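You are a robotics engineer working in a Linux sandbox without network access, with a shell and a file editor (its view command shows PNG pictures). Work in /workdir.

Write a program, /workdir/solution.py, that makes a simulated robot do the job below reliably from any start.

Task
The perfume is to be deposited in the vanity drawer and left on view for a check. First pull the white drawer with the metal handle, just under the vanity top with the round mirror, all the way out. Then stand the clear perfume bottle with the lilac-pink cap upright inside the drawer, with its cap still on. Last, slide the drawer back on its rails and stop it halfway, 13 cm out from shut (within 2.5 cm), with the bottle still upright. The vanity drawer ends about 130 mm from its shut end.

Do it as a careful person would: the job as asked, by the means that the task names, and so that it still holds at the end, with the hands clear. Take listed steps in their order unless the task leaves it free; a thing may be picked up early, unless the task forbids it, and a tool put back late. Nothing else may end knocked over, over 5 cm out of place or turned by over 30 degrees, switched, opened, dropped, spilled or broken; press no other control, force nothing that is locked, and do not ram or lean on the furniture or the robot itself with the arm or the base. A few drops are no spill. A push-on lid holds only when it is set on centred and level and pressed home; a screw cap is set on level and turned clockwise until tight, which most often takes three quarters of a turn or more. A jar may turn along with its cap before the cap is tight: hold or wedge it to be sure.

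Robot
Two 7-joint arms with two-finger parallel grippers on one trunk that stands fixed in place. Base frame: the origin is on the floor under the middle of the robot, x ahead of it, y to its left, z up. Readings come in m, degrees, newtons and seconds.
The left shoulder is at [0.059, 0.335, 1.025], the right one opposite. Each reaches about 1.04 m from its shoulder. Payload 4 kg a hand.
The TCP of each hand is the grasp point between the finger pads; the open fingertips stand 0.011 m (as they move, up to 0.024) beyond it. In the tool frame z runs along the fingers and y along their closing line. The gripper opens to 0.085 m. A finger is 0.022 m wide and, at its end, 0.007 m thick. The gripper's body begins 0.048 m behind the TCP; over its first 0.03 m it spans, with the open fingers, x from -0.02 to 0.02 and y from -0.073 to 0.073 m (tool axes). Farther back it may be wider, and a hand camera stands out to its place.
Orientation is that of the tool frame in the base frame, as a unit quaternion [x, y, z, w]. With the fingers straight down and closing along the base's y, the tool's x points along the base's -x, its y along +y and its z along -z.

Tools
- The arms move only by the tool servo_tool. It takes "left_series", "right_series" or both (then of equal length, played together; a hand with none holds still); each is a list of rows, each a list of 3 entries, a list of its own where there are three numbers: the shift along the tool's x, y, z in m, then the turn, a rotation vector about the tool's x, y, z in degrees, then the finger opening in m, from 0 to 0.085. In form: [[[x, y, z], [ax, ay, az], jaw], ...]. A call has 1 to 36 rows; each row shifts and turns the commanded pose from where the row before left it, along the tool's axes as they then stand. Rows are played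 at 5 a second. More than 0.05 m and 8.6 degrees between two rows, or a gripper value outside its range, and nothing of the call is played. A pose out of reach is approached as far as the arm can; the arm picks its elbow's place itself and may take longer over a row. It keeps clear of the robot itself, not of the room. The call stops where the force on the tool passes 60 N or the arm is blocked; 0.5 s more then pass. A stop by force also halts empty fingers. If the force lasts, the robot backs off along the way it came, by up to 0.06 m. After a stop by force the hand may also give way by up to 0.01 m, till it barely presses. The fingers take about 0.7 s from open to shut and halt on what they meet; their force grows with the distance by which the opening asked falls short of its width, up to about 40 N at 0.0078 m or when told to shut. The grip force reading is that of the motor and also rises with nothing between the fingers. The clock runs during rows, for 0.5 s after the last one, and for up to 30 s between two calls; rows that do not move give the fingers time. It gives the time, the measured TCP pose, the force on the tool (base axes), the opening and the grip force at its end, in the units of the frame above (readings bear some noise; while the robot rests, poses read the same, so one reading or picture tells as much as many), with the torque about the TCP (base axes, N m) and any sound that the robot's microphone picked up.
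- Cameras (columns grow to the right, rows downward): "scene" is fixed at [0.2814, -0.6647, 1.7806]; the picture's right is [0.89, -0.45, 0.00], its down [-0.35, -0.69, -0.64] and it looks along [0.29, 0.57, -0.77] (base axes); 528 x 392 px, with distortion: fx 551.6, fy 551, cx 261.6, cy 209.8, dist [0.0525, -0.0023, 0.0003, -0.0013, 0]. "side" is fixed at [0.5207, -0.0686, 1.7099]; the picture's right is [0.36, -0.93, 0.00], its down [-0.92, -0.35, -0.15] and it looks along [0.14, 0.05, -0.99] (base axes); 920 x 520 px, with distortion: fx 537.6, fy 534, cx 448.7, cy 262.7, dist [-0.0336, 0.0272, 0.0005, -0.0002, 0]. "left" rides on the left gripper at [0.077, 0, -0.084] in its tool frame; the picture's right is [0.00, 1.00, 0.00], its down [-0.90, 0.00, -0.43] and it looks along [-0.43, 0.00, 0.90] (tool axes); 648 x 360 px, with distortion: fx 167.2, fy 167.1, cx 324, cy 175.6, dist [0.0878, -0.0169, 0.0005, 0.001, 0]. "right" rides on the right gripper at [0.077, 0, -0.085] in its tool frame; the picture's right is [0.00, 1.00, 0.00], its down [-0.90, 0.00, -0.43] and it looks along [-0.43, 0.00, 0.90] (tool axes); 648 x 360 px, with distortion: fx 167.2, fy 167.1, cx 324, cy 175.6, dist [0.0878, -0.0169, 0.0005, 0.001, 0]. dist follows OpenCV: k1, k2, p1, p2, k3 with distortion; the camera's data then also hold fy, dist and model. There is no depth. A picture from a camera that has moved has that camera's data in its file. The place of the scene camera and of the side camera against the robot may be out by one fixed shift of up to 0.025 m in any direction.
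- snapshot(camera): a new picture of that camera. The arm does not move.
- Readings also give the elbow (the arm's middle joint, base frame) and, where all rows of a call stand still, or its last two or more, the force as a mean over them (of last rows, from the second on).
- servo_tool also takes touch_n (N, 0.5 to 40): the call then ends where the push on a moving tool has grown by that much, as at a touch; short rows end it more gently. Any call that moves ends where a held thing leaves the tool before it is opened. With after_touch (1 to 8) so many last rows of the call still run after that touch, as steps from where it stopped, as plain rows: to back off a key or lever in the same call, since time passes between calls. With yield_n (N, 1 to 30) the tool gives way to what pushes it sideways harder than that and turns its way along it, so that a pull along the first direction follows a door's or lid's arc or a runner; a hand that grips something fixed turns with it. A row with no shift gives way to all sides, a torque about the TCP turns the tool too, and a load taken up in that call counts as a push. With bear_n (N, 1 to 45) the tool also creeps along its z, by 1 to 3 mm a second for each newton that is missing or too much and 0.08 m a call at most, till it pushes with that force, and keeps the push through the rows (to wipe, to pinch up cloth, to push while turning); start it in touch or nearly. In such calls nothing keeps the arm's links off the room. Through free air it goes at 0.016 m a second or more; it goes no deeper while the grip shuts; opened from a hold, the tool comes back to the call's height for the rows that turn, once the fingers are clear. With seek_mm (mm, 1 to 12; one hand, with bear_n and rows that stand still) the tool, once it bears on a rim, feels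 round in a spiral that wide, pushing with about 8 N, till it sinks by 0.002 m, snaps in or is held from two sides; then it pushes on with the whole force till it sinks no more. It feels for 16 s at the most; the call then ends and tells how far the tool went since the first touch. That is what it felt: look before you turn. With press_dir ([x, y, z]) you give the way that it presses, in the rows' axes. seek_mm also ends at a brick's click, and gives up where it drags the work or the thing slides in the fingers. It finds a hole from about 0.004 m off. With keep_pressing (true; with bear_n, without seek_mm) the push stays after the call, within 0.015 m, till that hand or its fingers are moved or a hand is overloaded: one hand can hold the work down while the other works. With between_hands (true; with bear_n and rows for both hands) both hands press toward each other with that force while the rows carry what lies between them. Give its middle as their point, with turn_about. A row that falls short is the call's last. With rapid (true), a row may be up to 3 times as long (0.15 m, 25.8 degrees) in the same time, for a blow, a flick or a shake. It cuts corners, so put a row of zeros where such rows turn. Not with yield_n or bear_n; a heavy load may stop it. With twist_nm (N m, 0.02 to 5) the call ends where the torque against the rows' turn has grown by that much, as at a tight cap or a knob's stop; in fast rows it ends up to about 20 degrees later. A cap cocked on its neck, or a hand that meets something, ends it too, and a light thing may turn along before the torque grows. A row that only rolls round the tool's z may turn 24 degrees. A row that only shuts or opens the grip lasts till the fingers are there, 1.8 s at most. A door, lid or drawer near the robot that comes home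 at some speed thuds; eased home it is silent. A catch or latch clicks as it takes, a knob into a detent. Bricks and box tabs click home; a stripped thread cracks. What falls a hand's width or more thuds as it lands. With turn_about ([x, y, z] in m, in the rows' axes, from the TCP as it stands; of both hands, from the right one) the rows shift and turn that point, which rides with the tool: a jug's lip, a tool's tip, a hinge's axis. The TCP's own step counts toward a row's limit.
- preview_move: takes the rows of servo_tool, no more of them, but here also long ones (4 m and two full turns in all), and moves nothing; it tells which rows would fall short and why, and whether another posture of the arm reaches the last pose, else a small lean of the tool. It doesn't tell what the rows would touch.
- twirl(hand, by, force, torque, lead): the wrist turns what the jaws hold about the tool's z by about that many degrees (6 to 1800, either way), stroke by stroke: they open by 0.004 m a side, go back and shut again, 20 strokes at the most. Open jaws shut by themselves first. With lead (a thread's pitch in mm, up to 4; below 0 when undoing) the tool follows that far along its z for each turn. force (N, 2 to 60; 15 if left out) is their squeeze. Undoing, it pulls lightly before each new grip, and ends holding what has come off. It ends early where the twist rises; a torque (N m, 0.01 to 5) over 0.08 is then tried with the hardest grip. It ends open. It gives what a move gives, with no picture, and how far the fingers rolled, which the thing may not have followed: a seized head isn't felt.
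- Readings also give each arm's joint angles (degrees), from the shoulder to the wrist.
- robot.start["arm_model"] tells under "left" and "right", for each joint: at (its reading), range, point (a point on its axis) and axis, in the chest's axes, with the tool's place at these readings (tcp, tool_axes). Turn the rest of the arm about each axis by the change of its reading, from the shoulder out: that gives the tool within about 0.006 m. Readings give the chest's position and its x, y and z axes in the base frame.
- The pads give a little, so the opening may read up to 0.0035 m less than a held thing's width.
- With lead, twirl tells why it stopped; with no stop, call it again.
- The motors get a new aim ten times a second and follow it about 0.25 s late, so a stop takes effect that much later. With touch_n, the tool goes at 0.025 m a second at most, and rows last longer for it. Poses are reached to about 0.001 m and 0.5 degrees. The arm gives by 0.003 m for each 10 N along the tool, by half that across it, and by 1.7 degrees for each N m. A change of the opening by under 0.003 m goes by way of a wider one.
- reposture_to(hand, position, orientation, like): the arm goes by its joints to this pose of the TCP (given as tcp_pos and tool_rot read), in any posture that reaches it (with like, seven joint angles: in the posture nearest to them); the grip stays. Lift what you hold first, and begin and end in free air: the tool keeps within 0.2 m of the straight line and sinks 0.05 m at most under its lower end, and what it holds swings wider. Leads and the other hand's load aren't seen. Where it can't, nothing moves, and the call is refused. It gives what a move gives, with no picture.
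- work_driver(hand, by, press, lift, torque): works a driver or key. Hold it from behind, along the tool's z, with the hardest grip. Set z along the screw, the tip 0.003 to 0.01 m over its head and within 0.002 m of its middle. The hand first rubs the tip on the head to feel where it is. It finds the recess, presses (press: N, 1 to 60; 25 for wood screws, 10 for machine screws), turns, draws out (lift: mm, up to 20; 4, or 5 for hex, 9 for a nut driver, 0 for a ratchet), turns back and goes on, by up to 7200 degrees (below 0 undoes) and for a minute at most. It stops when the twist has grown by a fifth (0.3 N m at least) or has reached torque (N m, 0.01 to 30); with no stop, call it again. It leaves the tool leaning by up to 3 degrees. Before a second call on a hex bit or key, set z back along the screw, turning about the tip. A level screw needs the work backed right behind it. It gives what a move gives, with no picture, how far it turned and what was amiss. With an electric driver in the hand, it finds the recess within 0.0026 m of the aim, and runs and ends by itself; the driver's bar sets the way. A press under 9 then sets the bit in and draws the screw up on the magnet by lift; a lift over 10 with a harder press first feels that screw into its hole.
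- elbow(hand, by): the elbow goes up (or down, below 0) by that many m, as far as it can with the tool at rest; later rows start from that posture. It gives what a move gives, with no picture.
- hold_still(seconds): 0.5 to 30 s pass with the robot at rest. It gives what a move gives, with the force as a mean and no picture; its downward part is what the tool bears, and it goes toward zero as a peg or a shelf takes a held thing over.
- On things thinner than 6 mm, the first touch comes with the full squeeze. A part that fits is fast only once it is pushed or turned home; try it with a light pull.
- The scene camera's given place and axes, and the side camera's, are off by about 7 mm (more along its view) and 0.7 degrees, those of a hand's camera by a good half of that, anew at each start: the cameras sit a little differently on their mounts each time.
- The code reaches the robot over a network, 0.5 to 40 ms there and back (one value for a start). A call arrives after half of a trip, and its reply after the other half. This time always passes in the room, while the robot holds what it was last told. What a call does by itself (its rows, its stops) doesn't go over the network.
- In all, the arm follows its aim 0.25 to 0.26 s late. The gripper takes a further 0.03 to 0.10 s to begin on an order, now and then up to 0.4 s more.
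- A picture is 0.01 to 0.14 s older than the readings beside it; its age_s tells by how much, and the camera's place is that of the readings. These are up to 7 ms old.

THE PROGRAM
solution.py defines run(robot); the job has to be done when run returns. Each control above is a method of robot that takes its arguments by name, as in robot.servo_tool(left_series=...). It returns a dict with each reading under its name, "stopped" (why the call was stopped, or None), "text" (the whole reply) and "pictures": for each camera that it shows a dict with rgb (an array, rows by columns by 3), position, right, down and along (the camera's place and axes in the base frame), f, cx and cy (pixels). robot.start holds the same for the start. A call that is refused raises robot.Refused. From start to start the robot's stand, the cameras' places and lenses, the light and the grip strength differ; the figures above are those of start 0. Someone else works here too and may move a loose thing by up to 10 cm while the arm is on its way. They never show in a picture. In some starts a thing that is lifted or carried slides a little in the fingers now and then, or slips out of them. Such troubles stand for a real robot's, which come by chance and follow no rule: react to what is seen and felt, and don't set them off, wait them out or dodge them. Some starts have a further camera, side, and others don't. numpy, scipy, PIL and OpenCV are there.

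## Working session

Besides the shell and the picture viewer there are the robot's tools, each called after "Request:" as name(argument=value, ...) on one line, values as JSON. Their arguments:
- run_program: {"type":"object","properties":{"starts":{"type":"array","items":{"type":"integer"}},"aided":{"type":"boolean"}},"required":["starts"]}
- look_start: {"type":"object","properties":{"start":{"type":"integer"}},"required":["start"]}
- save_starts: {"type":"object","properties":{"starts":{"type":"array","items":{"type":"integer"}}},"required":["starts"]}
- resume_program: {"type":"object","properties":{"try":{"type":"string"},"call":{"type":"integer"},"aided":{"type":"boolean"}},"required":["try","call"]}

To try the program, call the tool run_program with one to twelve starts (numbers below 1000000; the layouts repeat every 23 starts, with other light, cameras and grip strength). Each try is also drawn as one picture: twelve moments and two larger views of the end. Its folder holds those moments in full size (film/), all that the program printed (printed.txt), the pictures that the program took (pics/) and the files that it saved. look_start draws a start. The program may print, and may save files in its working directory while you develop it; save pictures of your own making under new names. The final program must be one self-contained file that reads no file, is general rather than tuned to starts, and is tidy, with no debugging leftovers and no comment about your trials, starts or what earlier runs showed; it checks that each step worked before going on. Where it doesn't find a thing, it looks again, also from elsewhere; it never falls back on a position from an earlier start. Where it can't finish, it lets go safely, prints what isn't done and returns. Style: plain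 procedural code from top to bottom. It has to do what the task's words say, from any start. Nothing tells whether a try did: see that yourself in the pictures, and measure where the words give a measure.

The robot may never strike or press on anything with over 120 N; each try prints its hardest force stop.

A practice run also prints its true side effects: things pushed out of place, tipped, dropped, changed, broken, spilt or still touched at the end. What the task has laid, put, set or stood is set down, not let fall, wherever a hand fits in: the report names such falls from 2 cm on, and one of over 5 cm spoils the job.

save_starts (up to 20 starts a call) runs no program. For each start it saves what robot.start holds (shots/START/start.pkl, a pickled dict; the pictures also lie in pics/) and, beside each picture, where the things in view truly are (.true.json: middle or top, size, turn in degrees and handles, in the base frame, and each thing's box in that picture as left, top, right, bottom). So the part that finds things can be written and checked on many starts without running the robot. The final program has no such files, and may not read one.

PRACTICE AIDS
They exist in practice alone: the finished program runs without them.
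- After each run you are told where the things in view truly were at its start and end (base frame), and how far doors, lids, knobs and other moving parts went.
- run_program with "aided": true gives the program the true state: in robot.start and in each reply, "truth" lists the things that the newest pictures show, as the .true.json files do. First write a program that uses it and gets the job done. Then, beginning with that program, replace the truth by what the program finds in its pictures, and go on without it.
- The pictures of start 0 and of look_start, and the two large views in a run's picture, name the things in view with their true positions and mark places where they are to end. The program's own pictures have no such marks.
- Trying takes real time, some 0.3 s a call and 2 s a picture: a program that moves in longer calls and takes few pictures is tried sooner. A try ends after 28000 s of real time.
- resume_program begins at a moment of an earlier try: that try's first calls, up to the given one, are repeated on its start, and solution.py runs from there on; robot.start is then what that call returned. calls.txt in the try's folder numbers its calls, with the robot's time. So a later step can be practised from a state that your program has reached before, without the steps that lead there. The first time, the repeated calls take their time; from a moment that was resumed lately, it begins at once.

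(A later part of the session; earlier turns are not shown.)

```bash
cd /workdir && cat -n dev/sol.py | sed -n 1,360p
```

```text
     1	"""Pull the vanity drawer out, stand the perfume bottle in it and slide the drawer halfway back.
     2	
     3	The left hand looks over the vanity and carries the bottle; the right hand works the drawer.
     4	Places at the vanity are given as (right, out, up), in metres, from the inner corner where its
     5	front edge meets the table beside it. Headings are degrees about the base's z axis.
     6	"""
     7	
     8	import itertools
     9	
    10	import cv2
    11	import numpy as np
    12	from scipy import ndimage, optimize
    13	from scipy.spatial.transform import Rotation
    14	
    15	UP = np.array([0.0, 0.0, 1.0])
    16	
    17	# The bottle.
    18	CAP_TOP_RADIUS = 0.0107
    19	CAP_FOOT_RADIUS = 0.0090
    20	CAP_LENGTH = 0.031
    21	CAP_HEIGHT = 0.0695                # of its centre, above the bottle's foot
    22	CAP_TINT = np.array([0.10, 0.15])  # log of red and of blue over green, against white
    23	BODY_THICKNESS = 0.027
    24	GRASP_HEIGHT = 0.038
    25	CARRY_HEIGHT = 0.03
    26	
    27	# The drawer.
    28	HALFWAY = 0.13
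    29	DRAWER_FLOOR = -0.174
    30	BAR_LENGTH = 0.09
    31	
    32	# The robot.
    33	OPEN = 0.085
    34	WRIST_LENGTH = 0.31
    35	WRIST_REACH = 0.725
    36	LEFT_POSTURE = [0, 30, -20, 95, 0, 40, 20]
    37	LOOKOUTS = [
    38	    [(0.60, 0.17, 1.03), (0.58, 0.00, 1.00)],
    39	    [(0.55, 0.05, 1.04), (0.54, 0.22, 1.04)],
    40	    [(0.62, -0.10, 1.03), (0.65, 0.07, 1.03)],
    41	    [(0.45, 0.30, 1.05), (0.47, 0.12, 1.05)],
    42	]
    43	MOUNT_SPREAD = np.array([0.004, 0.004, 0.008, 0.007, 0.007, 0.007])
    44	# Outline of one open finger and half of the palm: an edge's ends in tool axes, and points to take on it.
    45	GRIPPER_EDGES = [
    46	    ((0.0096, 0.0508, 0.0103), (0.0096, 0.0425, 0.0103), 4),
    47	    ((0.0096, 0.0425, 0.0103), (-0.0096, 0.0425, 0.0103), 7),
    48	    ((-0.0096, 0.0425, 0.0103), (-0.0096, 0.0425, -0.0275), 12),
    49	    ((0.0096, 0.0508, 0.0053), (0.0096, 0.0508, 0.0103), 2),
    50	    ((0.0113, 0.0153, -0.0489), (0.0113, 0.0078, -0.0489), 8),
    51	    ((0.0113, 0.0078, -0.0489), (0.0113, 0.0, -0.0510), 5),
    52	    ((0.0113, 0.0153, -0.0519), (0.0113, 0.0153, -0.0489), 3),
    53	    ((-0.0096, 0.0425, -0.0275), (-0.0096, 0.0465, -0.0275), 2),
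    54	]
    55	
    56	
    57	class NotDone(Exception):
    58	    """A step cannot be finished."""
    59	
    60	
    61	# ---------------------------------------------------------------- geometry
    62	
    63	def unit(vector):
    64	    return vector / np.linalg.norm(vector, axis=-1, keepdims=True)
    65	
    66	
    67	def heading(degrees):
    68	    return np.array([np.cos(np.radians(degrees)), np.sin(np.radians(degrees)), 0.0])
    69	
    70	
    71	def circle(count):
    72	    return np.array([heading(360 * index / count)[:2] for index in range(count)])
    73	
    74	
    75	COMPASS = circle(24)
    76	RING = circle(36)
    77	
    78	
    79	def tilt_of(axis):
    80	    return np.degrees(np.arccos(np.clip(axis[2], -1, 1)))
    81	
    82	
    83	def make_frame(corner, degrees):
    84	    return {"corner": corner, "top": corner[2], "degrees": degrees,
    85	            "right": heading(degrees), "out": heading(degrees - 90)}
    86	
    87	
    88	def spot(frame, right, out, up):
    89	    return frame["corner"] + right * frame["right"] + out * frame["out"] + up * UP
    90	
    91	
    92	def grid(origin, first, first_steps, second, second_steps):
    93	    """Points of a plane: rows are steps along `first`, columns are steps along `second`."""
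    94	    return origin + first_steps[:, None, None] * first + second_steps[None, :, None] * second
    95	
    96	
    97	def pointing(degrees, lean):
    98	    """Direction that leans from straight down towards a heading."""
    99	    return heading(degrees) * np.sin(np.radians(lean)) - UP * np.cos(np.radians(lean))
   100	
   101	
   102	def leaning(degrees, lean):
   103	    """Tool axes with the fingers side by side, leaning towards a heading, and the camera above them."""
   104	    z, y = pointing(degrees, lean), heading(degrees - 90)
   105	    return np.c_[np.cross(y, z), y, z]
   106	
   107	
   108	def facing_drawer(frame, dip):
   109	    """Tool axes with one finger above the other, pointing at the drawer from the side away from the table."""
   110	    z, x = pointing(frame["degrees"] + 70, 90 - dip), heading(frame["degrees"] + 160)
   111	    return np.c_[x, np.cross(z, x), z]
   112	
   113	
   114	# ---------------------------------------------------------------- hand cameras
   115	
   116	def project(view, points):
   117	    """Pixel coordinates of points; those beyond the lens's range land far outside the picture."""
   118	    local = (points - view["position"]) @ view["axes"]
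   119	    depth = np.maximum(local[..., 2], 1e-3)
   120	    x, y = local[..., 0] / depth, local[..., 1] / depth
   121	    k1, k2, p1, p2, k3 = view["dist"]
   122	    r2 = x * x + y * y
   123	    gain = 1 + r2 * (k1 + r2 * (k2 + r2 * k3))
   124	    column = view["f"] * (x * gain + 2 * p1 * x * y + p2 * (r2 + 2 * x * x)) + view["cx"]
   125	    row = view["fy"] * (y * gain + p1 * (r2 + 2 * y * y) + 2 * p2 * x * y) + view["cy"]
   126	    return np.where((r2 < 4.5)[..., None], np.stack([column, row], -1), -1000.0)
   127	
   128	
   129	def unproject(view, pixel, depth):
   130	    lens = np.array([[view["f"], 0, view["cx"]], [0, view["fy"], view["cy"]], [0, 0, 1]])
   131	    x, y = cv2.undistortPoints(np.array([[pixel]], float), lens, np.array(view["dist"], float))[0, 0]
   132	    return view["position"] + depth * view["axes"] @ [x, y, 1.0]
   133	
   134	
   135	def sample(image, pixels):
   136	    return ndimage.map_coordinates(image, [pixels[..., 1], pixels[..., 0]], order=1, mode="nearest")
   137	
   138	
   139	def flattened(view, points):
   140	    """The view's log brightness at a grid of points; NaN where it does not see them."""
   141	    brightness = np.log(view["rgb"].mean(axis=2, dtype=np.float32) + 15)
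   142	    return cv2.remap(brightness, project(view, points).astype(np.float32), None, cv2.INTER_LINEAR, borderValue=np.nan)
   143	
   144	
   145	def remounted(view, error):
   146	    """The view with its camera shifted along and turned about its own axes."""
   147	    return dict(view, position=view["position"] + view["axes"] @ error[:3],
   148	                axes=view["axes"] @ Rotation.from_rotvec(error[3:]).as_matrix())
   149	
   150	
   151	def gripper_outline():
   152	    """Points on the open gripper's outline and the outline's direction at each, in tool axes."""
   153	    points, directions = [], []
   154	    for start, end, count in GRIPPER_EDGES:
   155	        margin = 0.25 if count < 6 else 0.12
   156	        line = np.array(start) + np.outer(np.linspace(margin, 1 - margin, count), np.subtract(end, start))
   157	        along = np.tile(unit(np.subtract(end, start)), (count, 1))
   158	        points += [line, line * [1, -1, 1]]
   159	        directions += [along, along * [-1, 1, -1]]
   160	    return np.vstack(points), np.vstack(directions)
   161	
   162	
   163	def mount_error(views):
   164	    """How a hand camera really sits on its mount, from the outline of the open gripper in its views."""
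   165	    place, turn = views[0]["tool"]
   166	    camera = dict(views[0], position=turn.T @ (views[0]["position"] - place), axes=turn.T @ views[0]["axes"])
   167	    grey = ndimage.gaussian_filter(np.mean([view["rgb"].mean(axis=2) for view in views], axis=0), 0.6)
   168	    points, directions = gripper_outline()
   169	    outward = unit(project(camera, points + 1e-4 * directions) - project(camera, points))[:, ::-1] * [-1, 1]
   170	
   171	    across, along = np.arange(-12, 12.1, 1), np.arange(-24, 24.1, 1.5)
   172	    shifts = np.array(list(itertools.product(across, across, along))) / 1000
   173	    pixels = project(camera, points - (shifts @ camera["axes"].T)[:, None])
   174	    soft = np.log(ndimage.gaussian_filter(grey, 1.0) + 15)
   175	    contrast = np.minimum(sample(soft, pixels + 2.5 * outward) - sample(soft, pixels - 2.5 * outward), 0.7)
   176	    error = np.r_[shifts[contrast.mean(axis=1).argmax()], 0, 0, 0]
   177	
   178	    def misfit(trial, edge, usable):
   179	        gaps = ((project(remounted(camera, trial), points) - edge) * outward).sum(axis=1)
   180	        return np.r_[gaps * usable / 0.3, trial / MOUNT_SPREAD]
   181	
   182	    for reach in (4, 3, 2.5):
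   183	        steps = np.arange(-reach, reach + 0.01, 0.1)
   184	        pixels = project(remounted(camera, error), points)
   185	        trail = pixels[:, None] + steps[:, None] * outward[:, None]
   186	        slope = sample(grey, trail + 0.75 * outward[:, None]) - sample(grey, trail - 0.75 * outward[:, None])
   187	        peak = steps[slope.argmax(axis=1)]
   188	        weight = np.maximum(slope - 0.6 * slope.max(axis=1)[:, None], 0) * (abs(steps - peak[:, None]) < 2)
   189	        edge = pixels + (weight @ steps / (weight.sum(axis=1) + 1e-9))[:, None] * outward
   190	        usable = (slope.max(axis=1) > 6) & (abs(peak) < reach - 0.35)
   191	        error = optimize.least_squares(misfit, error, args=(edge, usable), loss="soft_l1", x_scale=MOUNT_SPREAD).x
   192	    return error
   193	
   194	
   195	# ---------------------------------------------------------------- seeing the cap
   196	
   197	def lilac_patches(view):
   198	    """The cap-coloured patches that lie wholly in a view, each with its extent in every compass direction."""
   199	    levels = np.log(cv2.GaussianBlur(view["rgb"].astype(np.float32), (0, 0), 0.7) + 4)
   200	    tint = levels[..., ::2] - levels[..., 1:2]
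   201	    tint -= np.median(tint[levels[..., 1] >= np.percentile(levels[..., 1], 70)], axis=0)
   202	    lilac = cv2.resize((tint / CAP_TINT).min(axis=2).astype(np.float32), None, fx=2, fy=2)
   203	    disc = cv2.getStructuringElement(cv2.MORPH_ELLIPSE, (9, 9))
   204	    labels, _ = ndimage.label(cv2.morphologyEx((lilac > 0.5).astype(np.uint8), cv2.MORPH_OPEN, disc))
   205	    patches = []
   206	    for index, box in enumerate(ndimage.find_objects(labels), 1):
   207	        rows, columns = np.nonzero(labels[box] == index)
   208	        cut_off = any(side.start == 0 or side.stop == size for side, size in zip(box, lilac.shape))
   209	        if cut_off or len(rows) < 120 or np.median(lilac[box][rows, columns]) > 1.6:
   210	            continue
   211	        pixels = np.c_[columns + box[1].start, rows + box[0].start] / 2 - 0.25
   212	        patches.append({"view": view, "size": len(rows), "middle": pixels.mean(axis=0),
   213	                        "extent": (pixels @ COMPASS.T).max(axis=0) + 0.2})
   214	    return sorted(patches, key=lambda patch: -patch["size"])[:4]
   215	
   216	
   217	def cap_extent(view, centre, axis):
   218	    """The extent in every compass direction that a cap would have in a view."""
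   219	    side = unit(np.cross(axis, [0.6, 0.8, 0.3]))
   220	    ring = RING @ np.array([side, np.cross(axis, side)])
   221	    rims = np.vstack([CAP_TOP_RADIUS * ring + axis * CAP_LENGTH / 2, CAP_FOOT_RADIUS * ring - axis * CAP_LENGTH / 2])
   222	    return (project(view, centre + rims) @ COMPASS.T).max(axis=0)
   223	
   224	
   225	def fit_cap(patches, lean_spread=0.001, height=None):
   226	    """The cap that explains the patches best: its centre, its axis and the misfit in pixels."""
   227	    view, extent = patches[0]["view"], patches[0]["extent"]
   228	    width = extent.reshape(2, -1).sum(axis=0).min()
   229	    guess = unproject(view, patches[0]["middle"], 2 * CAP_TOP_RADIUS * view["f"] / width)
   230	
   231	    def axis(trial):
   232	        return Rotation.from_rotvec([trial[3], trial[4], 0]).apply(UP)
   233	
   234	    def gaps(trial):
   235	        return np.concatenate([cap_extent(patch["view"], trial[:3], axis(trial)) - patch["extent"] for patch in patches])
   236	
   237	    def misfit(trial):
   238	        return np.r_[gaps(trial), trial[3:] / lean_spread, 0 if height is None else (trial[2] - height) / 0.0005]
   239	
   240	    scale = [0.001] * 3 + [min(lean_spread, 0.05)] * 2
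   241	    best = optimize.least_squares(misfit, np.r_[guess, 0, 0], x_scale=scale, max_nfev=40).x
   242	    return {"centre": best[:3], "axis": axis(best), "misfit": np.sqrt(np.mean(gaps(best) ** 2))}
   243	
   244	
   245	def best_fit(fits):
   246	    return min(fits, key=lambda fit: fit["misfit"], default=None)
   247	
   248	
   249	def match_cap(views, lean_spread=0.001):
   250	    """The cap on which all views agree, or None."""
   251	    fits = [fit_cap(patches, lean_spread) for patches in itertools.product(*map(lilac_patches, views))]
   252	    return best_fit(fit for fit in fits if fit["misfit"] < 1.4)
   253	
   254	
   255	def standing_cap(view, level):
   256	    """The cap of a bottle that stands on a level, from a single view, or None."""
   257	    fits = [fit_cap([patch], height=level + CAP_HEIGHT) for patch in lilac_patches(view)]
   258	    return best_fit(fit for fit in fits
   259	                    if fit["misfit"] * np.linalg.norm(fit["centre"] - view["position"]) / view["f"] < 0.0015)
   260	
   261	
   262	def stands_on(cap, level):
   263	    return tilt_of(cap["axis"]) < 20 and abs(cap["centre"][2] - CAP_HEIGHT - level) < 0.028
   264	
   265	
   266	# ---------------------------------------------------------------- seeing the furniture
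   267	
   268	def find_corner(views, near):
   269	    """The vanity's frame from the two edges that all views show in the level plane through `near`, or None."""
   270	    steps, edge_cells = np.arange(-0.45, 0.451, 0.003), 70
   271	    close = abs(steps) < 0.3
   272	    best_score, best = 0.02, None
   273	    for degrees in range(-90, 1, 2):
   274	        points = grid(near, heading(degrees), steps, heading(degrees - 90), steps)
   275	        flats = ndimage.gaussian_filter([flattened(view, points) for view in views], (0, 1, 1))
   276	        brighter_right = np.clip(np.nan_to_num(np.gradient(flats, axis=1)), 0, 0.04).min(axis=0)
   277	        darker_out = np.clip(np.nan_to_num(-np.gradient(flats, axis=2)), 0, 0.04).min(axis=0)
   278	        front = ndimage.uniform_filter1d(darker_out, edge_cells, axis=0, origin=edge_cells // 2 - 1)
   279	        table = ndimage.uniform_filter1d(brighter_right, edge_cells, axis=1, origin=-edge_cells // 2)
   280	        score = np.sqrt(abs(front * table)) * np.outer(close, close & (steps > 0))
   281	        peak = np.unravel_index(score.argmax(), score.shape)
   282	        if score[peak] > best_score:
   283	            best_score, best = score[peak], make_frame(points[peak], degrees)
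   284	    return best
   285	
   286	
   287	def edge_line(view, start, along, brighter):
   288	    """Offset and slope of the brightness step that runs near a line, and the share of it that is seen."""
   289	    lengths, offsets = np.arange(0.02, 0.18, 0.004), np.arange(-0.02, 0.0201, 0.0005)
   290	    flat = flattened(view, grid(start, along, lengths, brighter, offsets))
   291	    rise = np.nan_to_num(ndimage.gaussian_filter1d(flat, 2, axis=1, order=1))
   292	    found, clear = offsets[rise.argmax(axis=1)], rise.max(axis=1) > 0.008
   293	    offset, slope = optimize.least_squares(lambda line: (line[0] + line[1] * lengths - found) * clear,
   294	                                           [np.median(found), 0.0], loss="cauchy", f_scale=0.001).x
   295	    return offset, slope, np.mean(clear & (abs(offset + slope * lengths - found) < 0.0015))
   296	
   297	
   298	def refine_corner(view, frame):
   299	    """The frame fitted to the two edges in a view from above their corner, or None if they are not there."""
   300	    front, front_slope, front_seen = edge_line(view, frame["corner"], -frame["right"], -frame["out"])
   301	    table, table_slope, table_seen = edge_line(view, frame["corner"], frame["out"], frame["right"])
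   302	    if min(front_seen, table_seen) < 0.5 or abs(table_slope + front_slope) > 0.05:
   303	        return None
   304	    return make_frame(spot(frame, table, -front, 0), frame["degrees"] + np.degrees(table_slope - front_slope) / 2)
   305	
   306	
   307	def find_handle(views, frame):
   308	    """The middle of the level bar that all views show under the vanity's edge, or None."""
   309	    rights, ups = np.arange(-0.2, 0.12, 0.002), np.arange(-0.19, -0.02, 0.001)
   310	    best_score, best = 0.025, None
   311	    for out in np.arange(-0.03, 0.031, 0.0025):
   312	        points = grid(spot(frame, 0, out, 0), frame["right"], rights, UP, ups)
   313	        slopes = ndimage.gaussian_filter1d([flattened(view, points) for view in views], 1.0, axis=2, order=1)
   314	        busy = abs(ndimage.uniform_filter(np.minimum(abs(np.nan_to_num(slopes)), 0.1), (1, 3, 13)))
   315	        score = ndimage.uniform_filter1d(busy.prod(axis=0) ** (1 / len(views)), round(BAR_LENGTH / 0.002), axis=0)
   316	        score *= (ups > -0.16) & (ups < -0.05)
   317	        peak = np.unravel_index(score.argmax(), score.shape)
   318	        if score[peak] > best_score:
   319	            best_score, best = score[peak], points[peak]
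   320	    return best
   321	
   322	
   323	# ---------------------------------------------------------------- moving and looking
   324	
   325	def place_of(bot, hand):
   326	    return np.array(bot["reading"][hand + "_tcp_pos"])
   327	
   328	
   329	def axes_of(bot, hand):
   330	    return Rotation.from_quat(bot["reading"][hand + "_tool_rot"]).as_matrix()
   331	
   332	
   333	def opening(bot, hand):
   334	    return bot["reading"][hand + "_opening"]
   335	
   336	
   337	def move(bot, hand, target, axes=None, step=0.04, **guards):
   338	    """Move a hand along a straight line; True if something stopped it on the way."""
   339	    shift, turn = target - place_of(bot, hand), axes_of(bot, hand)
   340	    swing = np.zeros(3) if axes is None else Rotation.from_matrix(turn.T @ axes).as_rotvec(degrees=True)
   341	    count = int(np.ceil(max(1, np.linalg.norm(shift) / step, np.linalg.norm(swing) / 7.5)))
   342	    rows = []
   343	    for _ in range(count):
   344	        rows.append([(turn.T @ shift / count).tolist(), (swing / count).tolist(), bot["jaw"][hand]])
   345	        turn = turn @ Rotation.from_rotvec(swing / count, degrees=True).as_matrix()
   346	    for first in range(0, count, 36):
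   347	        bot["reading"] = bot["robot"].servo_tool(**{hand + "_series": rows[first:first + 36]}, **guards)
   348	        if bot["reading"]["stopped"]:
   349	            return True
   350	    return False
   351	
   352	
   353	def travel(bot, hand, target, axes=None):
   354	    """Move a hand through what should be free air."""
   355	    if move(bot, hand, np.array(target), axes):
   356	        raise NotDone(f"the {hand} arm was stopped on its way ({bot['reading']['stopped']})")
   357	
   358	
   359	def set_jaw(bot, hand, width, **guards):
   360	    bot["jaw"][hand] = float(width)
```

```bash
cd /workdir && cat -n dev/sol.py | sed -n 360,700p; cat dev/wrap.py
```

```text
   360	    bot["jaw"][hand] = float(width)
   361	    rows = [[[0, 0, 0], [0, 0, 0], float(width)]] * 4
   362	    bot["reading"] = bot["robot"].servo_tool(**{hand + "_series": rows}, **guards)
   363	
   364	
   365	def raw_view(bot, hand):
   366	    picture = bot["robot"].snapshot(camera=hand)["pictures"][hand]
   367	    return dict(picture, position=np.array(picture["position"]), tool=(place_of(bot, hand), axes_of(bot, hand)),
   368	                axes=np.c_[picture["right"], picture["down"], picture["along"]])
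   369	
   370	
   371	def look(bot, hand):
   372	    return remounted(raw_view(bot, hand), bot["mount"][hand])
   373	
   374	
   375	def look_from(bot, hand, places, axes):
   376	    """Take views with the hand open and calibrate its camera on them; returns all such views so far."""
   377	    for place in places:
   378	        travel(bot, hand, place, axes)
   379	        bot["open_views"][hand].append(raw_view(bot, hand))
   380	    bot["mount"][hand] = mount_error(bot["open_views"][hand])
   381	    return [remounted(view, bot["mount"][hand]) for view in bot["open_views"][hand]]
   382	
   383	
   384	def survey(bot):
   385	    """Find the vanity's frame and the centre of the perfume's cap."""
   386	    travel(bot, "right", (0.45, -0.30, 1.00))
   387	    travel(bot, "left", (0.47, 0.20, 1.05))
   388	    bot["reading"] = bot["robot"].reposture_to(hand="left", position=[0.55, 0.20, 1.03], like=LEFT_POSTURE,
   389	                                               orientation=Rotation.from_matrix(leaning(-30, 25)).as_quat().tolist())
   390	    for places in LOOKOUTS:
   391	        views = look_from(bot, "left", places, leaning(-30, 25))[-2:]
   392	        cap = match_cap(views)
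   393	        frame = find_corner(views, cap["centre"] - CAP_HEIGHT * UP) if cap else None
   394	        if not frame:
   395	            continue
   396	        views = look_from(bot, "left", [spot(frame, -0.03, -0.005, 0.18)], leaning(frame["degrees"], 25))[-3:]
   397	        cap = match_cap(views)
   398	        if cap:
   399	            corner = np.r_[frame["corner"][:2], cap["centre"][2] - CAP_HEIGHT]
   400	            frame = refine_corner(views[-1], make_frame(corner, frame["degrees"]))
   401	            if frame:
   402	                return frame, cap["centre"]
   403	    raise NotDone("the vanity and the perfume on it were not found")
   404	
   405	
   406	# ---------------------------------------------------------------- the drawer
   407	
   408	def holds_handle(bot):
   409	    return bot["jaw"]["right"] == 0 and 0.005 < opening(bot, "right") < 0.02
   410	
   411	
   412	def leave_handle(bot):
   413	    set_jaw(bot, "right", 0.04)
   414	    travel(bot, "right", place_of(bot, "right") - 0.08 * axes_of(bot, "right")[:, 2])
   415	
   416	
   417	def take_handle(bot, frame):
   418	    """Find the handle, touch the front so that the drawer is surely at its shut end, and grip the bar."""
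   419	    axes = facing_drawer(frame, 15)
   420	    travel(bot, "right", spot(frame, -0.135, 0.25, 0.105), facing_drawer(frame, 35))
   421	    for aside in (0.0, -0.03, 0.015):
   422	        bot["jaw"]["right"] = OPEN
   423	        places = [spot(frame, right + aside, out, up)
   424	                  for right, out, up in ((-0.105, 0.12, -0.025), (-0.085, 0.09, -0.135), (-0.075, 0.06, -0.085))]
   425	        handle = find_handle(look_from(bot, "right", places, axes)[-3:], frame)
   426	        if handle is None:
   427	            continue
   428	        aim = handle - 0.018 * frame["right"]
   429	        bot["jaw"]["right"] = 0.04
   430	        travel(bot, "right", aim - 0.045 * axes[:, 2], axes)
   431	        if move(bot, "right", aim + 0.03 * axes[:, 2], axes, step=0.005, touch_n=6):
   432	            move(bot, "right", place_of(bot, "right") - 0.006 * axes[:, 2])
   433	            set_jaw(bot, "right", 0, yield_n=3)
   434	            if holds_handle(bot):
   435	                return
   436	        leave_handle(bot)
   437	    raise NotDone("the drawer's handle could not be gripped")
   438	
   439	
   440	def pull_drawer_out(bot, frame):
   441	    """Pull until the drawer stays at its stop; returns the way that it has come."""
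   442	    shut = place_of(bot, "right")
   443	    for _ in range(5):
   444	        before = place_of(bot, "right")
   445	        stopped = move(bot, "right", before + 0.3 * frame["out"], step=0.01, touch_n=12, yield_n=5)
   446	        if not holds_handle(bot):
   447	            raise NotDone("the handle slipped out of the fingers")
   448	        if stopped and np.linalg.norm(place_of(bot, "right") - before) < 0.005:
   449	            stroke = place_of(bot, "right") - shut
   450	            if np.linalg.norm(stroke) < 1.8 * HALFWAY:
   451	                raise NotDone("the drawer sticks before it is all the way out")
   452	            return stroke
   453	    raise NotDone("the drawer's stop was not found")
   454	
   455	
   456	def slide_drawer_halfway(bot, stroke):
   457	    target = place_of(bot, "right") - stroke + HALFWAY * unit(stroke)
   458	    for _ in range(3):
   459	        move(bot, "right", target, step=0.008, touch_n=15)
   460	        if holds_handle(bot) and abs((place_of(bot, "right") - target) @ unit(stroke)) < 0.005:
   461	            return
   462	    raise NotDone("the drawer does not slide back to halfway")
   463	
   464	
   465	# ---------------------------------------------------------------- the bottle
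   466	
   467	def find_bottle(bot, frame, near):
   468	    """The cap, looked for around a place first and then over the whole vanity top and the drawer."""
   469	    right = np.clip((near - frame["corner"]) @ frame["right"] - 0.05, -0.25, -0.08)
   470	    out = np.clip((near - frame["corner"]) @ frame["out"], -0.12, 0.10)
   471	    places = [(right, out + 0.05), (right, out - 0.04), (-0.15, -0.05), (-0.15, 0.05), (-0.08, 0.13),
   472	              (-0.05, 0.03), (-0.07, -0.12), (-0.20, -0.12), (-0.30, -0.03)]
   473	    bot["jaw"]["left"] = OPEN
   474	    views = []
   475	    for right, out in places:
   476	        travel(bot, "left", spot(frame, right, out, 0.15), leaning(frame["degrees"], 30))
   477	        views.append(look(bot, "left"))
   478	        cap = match_cap(views[-2:], lean_spread=1.0) if len(views) > 1 else None
   479	        if cap:
   480	            return cap
   481	    raise NotDone("the perfume is nowhere to be seen")
   482	
   483	
   484	def reaching_way(bot, frame, target):
   485	    """Heading and lean of the steepest left hand that reaches a place."""
   486	    start = bot["robot"].start
   487	    shoulder = np.add(start["chest position"], start["arm_model"]["left"]["point"][1])
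   488	    for swivel, lean in ((0, 30), (0, 35), (0, 40), (0, 45), (15, 45), (15, 50), (15, 55), (25, 55)):
   489	        wrist = target - WRIST_LENGTH * pointing(frame["degrees"] + swivel, lean)
   490	        if np.linalg.norm(wrist - shoulder) < WRIST_REACH:
   491	            return frame["degrees"] + swivel, lean
   492	    raise NotDone("the perfume is out of reach")
   493	
   494	
   495	def grip_bottle(bot, frame, cap):
   496	    """Close the left hand on the body of the standing bottle; returns the hand's lean, or None without a hold."""
   497	    for _ in range(4):
   498	        planned = cap["centre"]
   499	        body = np.r_[planned[:2], frame["top"] + GRASP_HEIGHT]
   500	        degrees, lean = reaching_way(bot, frame, body)
   501	        axes = leaning(degrees, lean)
   502	        hover = body - 0.05 * heading(degrees) + 0.10 * UP
   503	        travel(bot, "left", hover, axes)
   504	        cap = standing_cap(look(bot, "left"), frame["top"])
   505	        if not cap:
   506	            return None
   507	        if np.linalg.norm(cap["centre"] - planned) < 0.008:
   508	            break
   509	    else:
   510	        return None
   511	    body[:2] = cap["centre"][:2]
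   512	    touched = move(bot, "left", body, axes, step=0.01, touch_n=5)
   513	    cap = standing_cap(look(bot, "left"), frame["top"])
   514	    if cap and not touched and np.linalg.norm(cap["centre"][:2] - body[:2]) < 0.008:
   515	        move(bot, "left", np.r_[cap["centre"][:2], body[2]], axes)
   516	        set_jaw(bot, "left", 0)
   517	        if 0.022 < opening(bot, "left") < 0.048:
   518	            bot["in_hand"] = {"foot": axes.T @ (-GRASP_HEIGHT * UP), "axis": axes.T @ UP}
   519	            return lean
   520	        set_jaw(bot, "left", OPEN)
   521	    travel(bot, "left", hover, axes)
   522	    return None
   523	
   524	
   525	def holds_bottle(bot):
   526	    return bot["jaw"]["left"] == 0 and opening(bot, "left") > 0.012
   527	
   528	
   529	def check_hold(bot):
   530	    """True if the bottle is still in the fingers; looks how it sits there now."""
   531	    if not holds_bottle(bot):
   532	        return False
   533	    view = look(bot, "left")
   534	    place, axes = view["tool"]
   535	    fits = [fit_cap([patch], lean_spread=0.3) for patch in lilac_patches(view)]
   536	    cap = best_fit(fit for fit in fits if fit["misfit"] < 3 and np.linalg.norm(fit["centre"] - place) < 0.06)
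   537	    if cap:
   538	        foot = cap["centre"] - CAP_HEIGHT * cap["axis"]
   539	        bot["in_hand"] = {"foot": axes.T @ (foot - place), "axis": axes.T @ cap["axis"]}
   540	    return True
   541	
   542	
   543	def held_foot(bot):
   544	    return place_of(bot, "left") + axes_of(bot, "left") @ bot["in_hand"]["foot"]
   545	
   546	
   547	def well_held(bot):
   548	    depth = place_of(bot, "left")[2] - held_foot(bot)[2]
   549	    return depth < GRASP_HEIGHT + 0.012 and tilt_of(axes_of(bot, "left") @ bot["in_hand"]["axis"]) < 12
   550	
   551	
   552	def righted(bot, axes, limit):
   553	    """Tool axes turned, by at most `limit` degrees, so that a bottle that has tipped in the fingers hangs upright."""
   554	    axis = axes @ bot["in_hand"]["axis"]
   555	    if tilt_of(axis) < 8:
   556	        return axes
   557	    turn = unit(np.cross(axis, UP)) * min(tilt_of(axis), limit)
   558	    return Rotation.from_rotvec(turn, degrees=True).as_matrix() @ axes
   559	
   560	
   561	def carry(bot, foot, axes):
   562	    """Bring the held bottle's foot to a place; True if the bottle is still held there."""
   563	    move(bot, "left", foot - axes @ bot["in_hand"]["foot"], axes, step=0.02)
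   564	    return check_hold(bot)
   565	
   566	
   567	def set_down(bot, level):
   568	    """Lower the bottle by touch until it rests on a level."""
   569	    for _ in range(4):
   570	        depth = max(held_foot(bot)[2] - level, 0) + 0.015
   571	        touched = move(bot, "left", place_of(bot, "left") - depth * UP, step=0.004, touch_n=2.5)
   572	        if not check_hold(bot) or (touched and held_foot(bot)[2] < level + 0.012):
   573	            return
   574	    raise NotDone("the perfume could not be brought to rest")
   575	
   576	
   577	def release_bottle(bot, frame):
   578	    """Open the fingers just clear of the bottle and draw them straight up."""
   579	    set_jaw(bot, "left", min(max(opening(bot, "left"), BODY_THICKNESS) + 0.015, OPEN))
   580	    place = place_of(bot, "left")
   581	    move(bot, "left", place + 0.08 * UP, step=0.01, touch_n=8)
   582	    travel(bot, "left", np.r_[place[:2], frame["top"] + 0.14])
   583	
   584	
   585	def stand_on_vanity(bot, frame, foot, axes):
   586	    """Stand the held bottle on the vanity top, under a given place of its foot."""
   587	    if carry(bot, np.r_[foot[:2], max(foot[2], frame["top"] + 0.005)], righted(bot, axes, 25)):
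   588	        set_down(bot, frame["top"])
   589	
   590	
   591	def handy_spot(frame):
   592	    """A free place for the bottle's foot, just over the vanity top and within easy reach."""
   593	    return spot(frame, -0.02, -0.07, CARRY_HEIGHT)
   594	
   595	
   596	def deliver_bottle(bot, frame, lean, pulled, may_regrip):
   597	    """Stand the gripped bottle in the drawer, or on the vanity top if it needs a better grip first."""
   598	    axes = axes_of(bot, "left")
   599	    if not carry(bot, held_foot(bot) + CARRY_HEIGHT * UP, axes):
   600	        return
   601	    if lean > 35:
   602	        stand_on_vanity(bot, frame, handy_spot(frame), axes)
   603	        return
   604	
   605	    # The hand goes down midway between the drawer's side wall and the table that overhangs the drawer.
   606	    right, out = -0.051 + 0.001 * (lean - 30), pulled - 0.097
   607	    if well_held(bot) and not carry(bot, spot(frame, right, -0.05, CARRY_HEIGHT), axes):
   608	        return
   609	    if may_regrip and not well_held(bot):
   610	        stand_on_vanity(bot, frame, held_foot(bot), axes)
   611	        return
   612	    axes = leaning(frame["degrees"] - 45, lean)
   613	    if carry(bot, spot(frame, right, out, CARRY_HEIGHT), axes):
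   614	        move(bot, "left", spot(frame, right, out, DRAWER_FLOOR + 0.125), righted(bot, axes, 5), step=0.02)
   615	    if check_hold(bot):
   616	        set_down(bot, frame["top"] + DRAWER_FLOOR)
   617	
   618	
   619	def stand_bottle_in_drawer(bot, frame, near, pulled):
   620	    """Returns the cap once the bottle is seen standing in the drawer."""
   621	    for attempt in range(8):
   622	        cap = find_bottle(bot, frame, near)
   623	        if stands_on(cap, frame["top"] + DRAWER_FLOOR):
   624	            return cap
   625	        if not stands_on(cap, frame["top"]):
   626	            raise NotDone("the perfume has fallen over")
   627	        lean = grip_bottle(bot, frame, cap)
   628	        near = cap["centre"]
   629	        if lean:
   630	            deliver_bottle(bot, frame, lean, pulled, may_regrip=attempt < 5)
   631	            near = place_of(bot, "left")
   632	            release_bottle(bot, frame)
   633	    raise NotDone("the perfume could not be brought into the drawer")
   634	
   635	
   636	# ---------------------------------------------------------------- the job
   637	
   638	def check_end(bot, frame, cap, pulled):
   639	    """See that the bottle still stands and has ridden in with the drawer; returns how far out the drawer is."""
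   640	    after = find_bottle(bot, frame, cap["centre"] - (pulled - HALFWAY) * frame["out"])
   641	    if not stands_on(after, frame["top"] + DRAWER_FLOOR):
   642	        raise NotDone("the perfume no longer stands in the drawer")
   643	    out = pulled + (after["centre"] - cap["centre"]) @ frame["out"]
   644	    if abs(out - HALFWAY) > 0.02:
   645	        raise NotDone(f"the drawer seems to be {1000 * out:.0f} mm out")
   646	    return out
   647	
   648	
   649	def let_go(bot, frame):
   650	    """Stand a held bottle back on the vanity top and take both hands off."""
   651	    try:
   652	        if holds_bottle(bot):
   653	            move(bot, "left", np.r_[place_of(bot, "left")[:2], frame["top"] + 0.11], step=0.01, touch_n=10)
   654	            stand_on_vanity(bot, frame, handy_spot(frame), leaning(frame["degrees"], 30))
   655	            release_bottle(bot, frame)
   656	        if bot["jaw"]["right"] == 0:
   657	            leave_handle(bot)
   658	    except (NotDone, bot["robot"].Refused) as trouble:
   659	        print(f"The hands could not be cleared: {trouble}.")
   660	
   661	
   662	def run(robot):
   663	    bot = {"robot": robot, "reading": robot.start, "jaw": {"left": OPEN, "right": OPEN},
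   664	           "mount": {}, "open_views": {"left": [], "right": []}, "in_hand": None}
   665	    to_do = ["pulling the drawer out", "standing the perfume in it", "leaving it halfway out"]
   666	    frame = None
   667	    try:
   668	        frame, near = survey(bot)
   669	        take_handle(bot, frame)
   670	        stroke = pull_drawer_out(bot, frame)
   671	        to_do.pop(0)
   672	
   673	        pulled = np.linalg.norm(stroke)
   674	        frame = make_frame(frame["corner"], np.degrees(np.arctan2(stroke[1], stroke[0])) + 90)
   675	        cap = stand_bottle_in_drawer(bot, frame, near, pulled)
   676	        to_do.pop(0)
   677	
   678	        slide_drawer_halfway(bot, stroke)
   679	        leave_handle(bot)
   680	        out = check_end(bot, frame, cap, pulled)
   681	        print(f"Done: the perfume stands in the drawer, which is {1000 * out:.0f} mm out.")
   682	    except (NotDone, robot.Refused) as trouble:
   683	        let_go(bot, frame)
   684	        print(f"Stopped because {trouble}. Not done: {'; '.join(to_do)}.")


# ---- development wrapper ----
import pickle, inspect, functools
np.set_printoptions(precision=4, suppress=True, linewidth=200)
LOG, PICS = [], []
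def _short(x):
    if isinstance(x, dict): return {k: _short(v) for k, v in x.items() if k in ('corner', 'degrees', 'centre', 'axis', 'misfit')}
    if isinstance(x, (tuple, list)): return [_short(v) for v in x if not (isinstance(v, dict) and 'corner' not in v and 'misfit' not in v)]
    if isinstance(x, np.ndarray): return np.round(x, 4).tolist() if x.size < 7 else '..'
    if isinstance(x, float): return round(float(x), 4)
    return x
def _trace(f):
    @functools.wraps(f)
    def g(*a, **k):
        r = f(*a, **k); LOG.append(f'> {f.__name__} {_short(r)}'); return r
    return g
for _n in 'mount_error match_cap find_corner refine_corner find_handle standing_cap reaching_way held_foot well_held grip_bottle pull_drawer_out'.split():
    if _n in globals(): globals()[_n] = _trace(globals()[_n])
class Rec:
    def __init__(s, r): s.r = r; s.start = r.start; s.Refused = r.Refused; s.n = 0
    def __getattr__(s, name):
        def call(**k):
            who = '/'.join(f.function for f in inspect.stack()[1:6] if f.function not in ('g', 'move', 'run', '_run', 'raw_view', 'look', 'travel'))[:40]
            r = getattr(s.r, name)(**k); s.n += 1
            if name == 'preview_move': LOG.append(f'{s.n} preview {r["text"][:200]}'); return r
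            h = k.get('hand') or k.get('camera') or ('left' if 'left_series' in k else 'right')
            if name == 'snapshot':
                PICS.append((str(s.n), h, r['pictures'][h], dict(s.last, truth=r.get('truth'))))
                t = [f"{t['name'][8:]} {t['centre']} y{t['yaw']} t{t['tilt']}" for t in r.get('truth') or [] if t['name'].startswith('perfume')]
                LOG.append(f'{s.n} snap {h} {who} {t}')
            else:
                s.last = {q: v for q, v in r.items() if q not in ('pictures', 'truth')}
                LOG.append(f"{s.n} t{r['t']} {h[0]} {who} p{r[h+'_tcp_pos']} F{r[h+'_contact_force']} T{r[h+'_wrist_torque']} o{r[h+'_opening']} g{r[h+'_grasp_force']} {(r['stopped'] or '')[:110]}")
            return r
        return call
_run = run
def run(robot):
    try: _run(Rec(robot))
    finally:
        open('log.txt', 'w').write('\n'.join(LOG) + '\n'); pickle.dump(PICS, open('pics.pkl', 'wb'))
```

```bash
cd /workdir && ls runs | tail -30; ls runs/011_start100; cat runs/011_start100/log.txt | cut -c1-230
```

```text
007_start6
007_start7
007_start8
007_start9
008_start10
009_start10
010_start11
010_start12
010_start13
010_start14
010_start15
010_start16
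010_start17
010_start19
010_start20
010_start21
010_start22
010_start23
011_start100
011_start101
011_start102
011_start103
011_start104
011_start105
011_start106
011_start107
011_start108
011_start109
011_start110
011_start111
calls.txt
film
film.png
log.txt
pics
pics.pkl
printed.txt
solution.py
1 t1.4 r survey p[0.4479, -0.3027, 0.9977] F[0.0, -0.4, 0.7] T[0.0, -0.05, 0.02] o0.085 g0.0 
2 t2.4 l survey p[0.4698, 0.1987, 1.0495] F[1.0, -0.3, 1.1] T[-0.03, 0.03, -0.01] o0.0851 g0.1 
3 t8.6 l survey/<module>/_run_code p[0.5494, 0.1996, 1.0309] F[0.5, 0.2, 0.2] T[0.01, -0.02, 0.02] o0.0851 g0.1 
4 t9.5 l look_from/survey p[0.6014, 0.1702, 1.0283] F[-0.3, 0.5, 0.0] T[-0.01, 0.04, -0.04] o0.0851 g0.1 
5 snap left look_from/survey []
6 t11.1 l look_from/survey p[0.5803, -0.0003, 1.0001] F[0.1, 0.1, -0.4] T[-0.02, -0.01, -0.01] o0.0851 g0.0 
7 snap left look_from/survey []
> mount_error [0.0018, 0.001, 0.0049, 0.0027, 0.0067, -0.0065]
> match_cap {'centre': [0.8246, 0.2011, 0.8235], 'axis': [0.0, 0.0, 1.0], 'misfit': 0.3474}
> find_corner {'corner': [0.763, 0.0791, 0.754], 'degrees': -46}
8 t15.5 l look_from/survey p[0.7467, 0.1042, 0.9341] F[0.2, -0.7, 0.4] T[0.08, 0.05, 0.04] o0.0851 g0.0 
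9 snap left look_from/survey []
> mount_error [0.0018, 0.001, 0.0049, 0.003, 0.0064, -0.0065]
> match_cap {'centre': [0.8254, 0.2017, 0.8228], 'axis': [-0.0, 0.0, 1.0], 'misfit': 0.4477}
> refine_corner {'corner': [0.7623, 0.0823, 0.7533], 'degrees': -44.6432}
10 t19.9 r take_handle p[0.4925, -0.0001, 0.86] F[-0.7, 0.2, -0.3] T[0.0, 0.01, -0.03] o0.085 g0.0 
11 t21.4 r look_from/take_handle p[0.6029, 0.0719, 0.7291] F[-0.4, 0.2, -0.8] T[0.03, 0.0, -0.05] o0.085 g0.1 
12 snap right look_from/take_handle []
13 t22.6 r look_from/take_handle p[0.639, 0.0793, 0.6199] F[-0.5, -0.4, -0.1] T[0.0, -0.02, 0.0] o0.085 g0.1 
14 snap right look_from/take_handle []
15 t23.5 r look_from/take_handle p[0.6673, 0.0925, 0.6665] F[-0.5, -0.7, 0.2] T[-0.03, 0.0, 0.01] o0.085 g0.0 
16 snap right look_from/take_handle []
> mount_error [-0.0033, 0.0016, 0.0004, -0.0108, -0.0013, 0.0044]
> find_handle [0.754, 0.1081, 0.6543]
17 t26.2 r take_handle p[0.7007, 0.1017, 0.6669] F[-0.4, -0.5, -0.7] T[-0.01, 0.01, 0.04] o0.0403 g0.0 
18 t28.4 r take_handle/<module> p[0.7273, 0.1138, 0.6571] F[-0.5, -1.5, 0.4] T[0.0, -0.02, 0.02] o0.0403 g0.0 stopped in row 8 (right hand): the force on the tool changed by as much as was asked; the commanded pose now l
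19 t29.3 r take_handle/<module> p[0.7233, 0.1115, 0.6606] F[0.4, -0.3, 0.2] T[0.02, -0.03, 0.02] o0.0403 g0.0 
20 t31.0 r set_jaw/take_handle/<module> p[0.7224, 0.1112, 0.6576] F[-0.1, -0.4, -3.0] T[-0.38, -0.39, 0.02] o0.0107 g24.7 
21 t42.5 r pull_drawer_out p[0.5386, -0.0724, 0.6572] F[-1.6, 1.2, -1.5] T[-0.03, -0.02, 0.07] o0.0097 g25.1 stopped in row 28 (right hand): the force on the tool changed by as much as was asked; the commanded pose now 
22 t43.4 r pull_drawer_out p[0.5384, -0.0726, 0.6571] F[-1.8, 0.7, 0.2] T[0.06, -0.02, 0.13] o0.0097 g24.5 stopped in row 2 (right hand): the force on the tool changed by as much as was asked; the commanded pose now l
> pull_drawer_out [-0.184, -0.1838, -0.0005]
23 t45.3 l find_bottle/stand_bottle_in_drawer p[0.7486, 0.1939, 0.9031] F[0.3, 0.4, 1.2] T[-0.01, -0.03, 0.0] o0.0851 g0.1 
24 snap left find_bottle/stand_bottle_in_drawer []
25 t47.3 l find_bottle/stand_bottle_in_drawer p[0.8113, 0.2587, 0.904] F[-0.3, 0.4, -0.8] T[-0.02, 0.05, 0.0] o0.0851 g0.1 
26 snap left find_bottle/stand_bottle_in_drawer []
> match_cap {'centre': [0.8253, 0.2008, 0.8209], 'axis': [-0.0009, 0.0545, 0.9985], 'misfit': 0.8256}
> reaching_way [-45.0312, 30]
27 t48.3 l grip_bottle/stand_bottle_in_drawer p[0.7892, 0.2363, 0.8907] F[0.1, 0.2, -0.6] T[-0.01, -0.02, 0.01] o0.0851 g0.0 
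28 snap left grip_bottle/stand_bottle_in_drawer []
> standing_cap {'centre': [0.8245, 0.2009, 0.8227], 'axis': [-0.0, 0.0, 1.0], 'misfit': 0.4295}
29 t53.4 l grip_bottle/stand_bottle_in_drawer p[0.8254, 0.2021, 0.7915] F[0.0, -0.2, 0.2] T[-0.01, 0.02, 0.01] o0.0851 g0.0 
30 snap left grip_bottle/stand_bottle_in_drawer []
> standing_cap {'centre': [0.8238, 0.2013, 0.8241], 'axis': [-0.0003, 0.0003, 1.0], 'misfit': 0.9464}
31 t54.2 l grip_bottle/stand_bottle_in_drawer p[0.8237, 0.2018, 0.7909] F[-0.1, 0.1, 0.4] T[-0.01, -0.04, 0.0] o0.0851 g0.0 
32 t56.1 l set_jaw/grip_bottle/stand_bottle_in_draw p[0.8237, 0.2018, 0.7911] F[0.2, 0.1, -0.3] T[-0.01, 0.01, 0.0] o0.0265 g24.9 
> grip_bottle 30
> held_foot [0.8238, 0.202, 0.7531]
33 t57.2 l carry/deliver_bottle/stand_bottle_in_dra p[0.8245, 0.2019, 0.8202] F[-0.1, 0.1, -1.2] T[0.03, 0.02, 0.01] o0.0265 g24.9 
34 snap left check_hold/carry/deliver_bottle []
> held_foot [0.8276, 0.1996, 0.7841]
> well_held True
35 t59.0 l carry/deliver_bottle/stand_bottle_in_dra p[0.7576, 0.1548, 0.8211] F[-0.1, 0.4, -0.6] T[-0.03, -0.01, 0.0] o0.0265 g25.1 
36 snap left check_hold/carry/deliver_bottle []
> held_foot [0.7598, 0.1521, 0.7848]
> well_held True
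37 t61.9 l carry/deliver_bottle/stand_bottle_in_dra p[0.6129, 0.0063, 0.8169] F[0.5, -0.4, -1.0] T[0.03, -0.03, -0.02] o0.0265 g24.1 
38 snap left check_hold/carry/deliver_bottle []
39 t63.8 l deliver_bottle/stand_bottle_in_drawer p[0.6091, 0.0023, 0.7055] F[-1.0, 0.0, -0.4] T[0.02, 0.02, 0.03] o0.0265 g25.2 
40 snap left check_hold/deliver_bottle/stand_bottle_i []
> held_foot [0.6089, -0.0002, 0.6697]
41 t69.3 l set_down/deliver_bottle/stand_bottle_in_ p[0.6101, 0.0024, 0.617] F[0.4, -0.3, 0.8] T[0.01, 0.0, 0.0] o0.0265 g24.2 stopped in row 25 (left hand): the force on the tool changed by as much as was asked; the commanded pos
42 snap left check_hold/set_down/deliver_bottle []
> held_foot [0.6111, 0.0007, 0.5807]
43 t70.9 l set_jaw/release_bottle/stand_bottle_in_d p[0.6101, 0.0024, 0.6171] F[0.2, 0.4, 0.2] T[0.02, 0.05, 0.02] o0.0422 g0.1 
44 t75.4 l release_bottle/stand_bottle_in_drawer p[0.6095, 0.0027, 0.6959] F[-0.2, -0.4, 0.8] T[-0.01, 0.01, -0.02] o0.0422 g0.0 
45 t77.1 l release_bottle/stand_bottle_in_drawer p[0.6103, 0.0036, 0.8932] F[0.4, -0.4, 0.0] T[-0.01, 0.01, 0.0] o0.0422 g0.1 
46 t79.0 l find_bottle/stand_bottle_in_drawer p[0.5849, 0.0484, 0.9032] F[-0.2, -0.1, 0.5] T[0.0, 0.06, -0.02] o0.0853 g0.1 
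47 snap left find_bottle/stand_bottle_in_drawer []
48 t80.2 l find_bottle/stand_bottle_in_drawer p[0.647, 0.1089, 0.9027] F[-0.4, -0.2, -0.1] T[0.02, -0.04, 0.07] o0.0853 g0.0 
49 snap left find_bottle/stand_bottle_in_drawer []
> match_cap None
50 t81.6 l find_bottle/stand_bottle_in_drawer p[0.6927, 0.2259, 0.9048] F[0.1, -0.3, 0.5] T[0.03, 0.02, 0.04] o0.0853 g0.1 
51 snap left find_bottle/stand_bottle_in_drawer []
> match_cap {'centre': [0.6061, -0.0053, 0.6399], 'axis': [0.0795, 0.1884, 0.9789], 'misfit': 1.3793}
52 t87.6 r slide_drawer_halfway/<module> p[0.6307, 0.0196, 0.657] F[-3.3, 0.0, -1.2] T[-0.05, 0.03, 0.0] o0.0097 g24.9 
53 t89.3 r set_jaw/leave_handle/<module> p[0.6312, 0.0189, 0.6572] F[0.2, 0.3, 0.3] T[0.03, 0.03, -0.06] o0.0403 g0.0 
54 t90.2 r leave_handle p[0.5626, -0.0164, 0.6758] F[0.1, -0.1, 0.3] T[-0.03, -0.02, 0.01] o0.0403 g0.1 
55 t92.3 l find_bottle/check_end p[0.6303, 0.088, 0.9049] F[0.1, -0.4, -0.6] T[0.0, -0.01, 0.0] o0.0853 g0.0 
56 snap left find_bottle/check_end []
57 t93.5 l find_bottle/check_end p[0.6875, 0.1508, 0.901] F[0.3, -0.4, 0.5] T[0.09, -0.01, 0.05] o0.0853 g0.1 
58 snap left find_bottle/check_end []
> match_cap {'centre': [0.7054, 0.094, 0.6405], 'axis': [-0.0599, 0.0338, 0.9976], 'misfit': 0.5942}
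```

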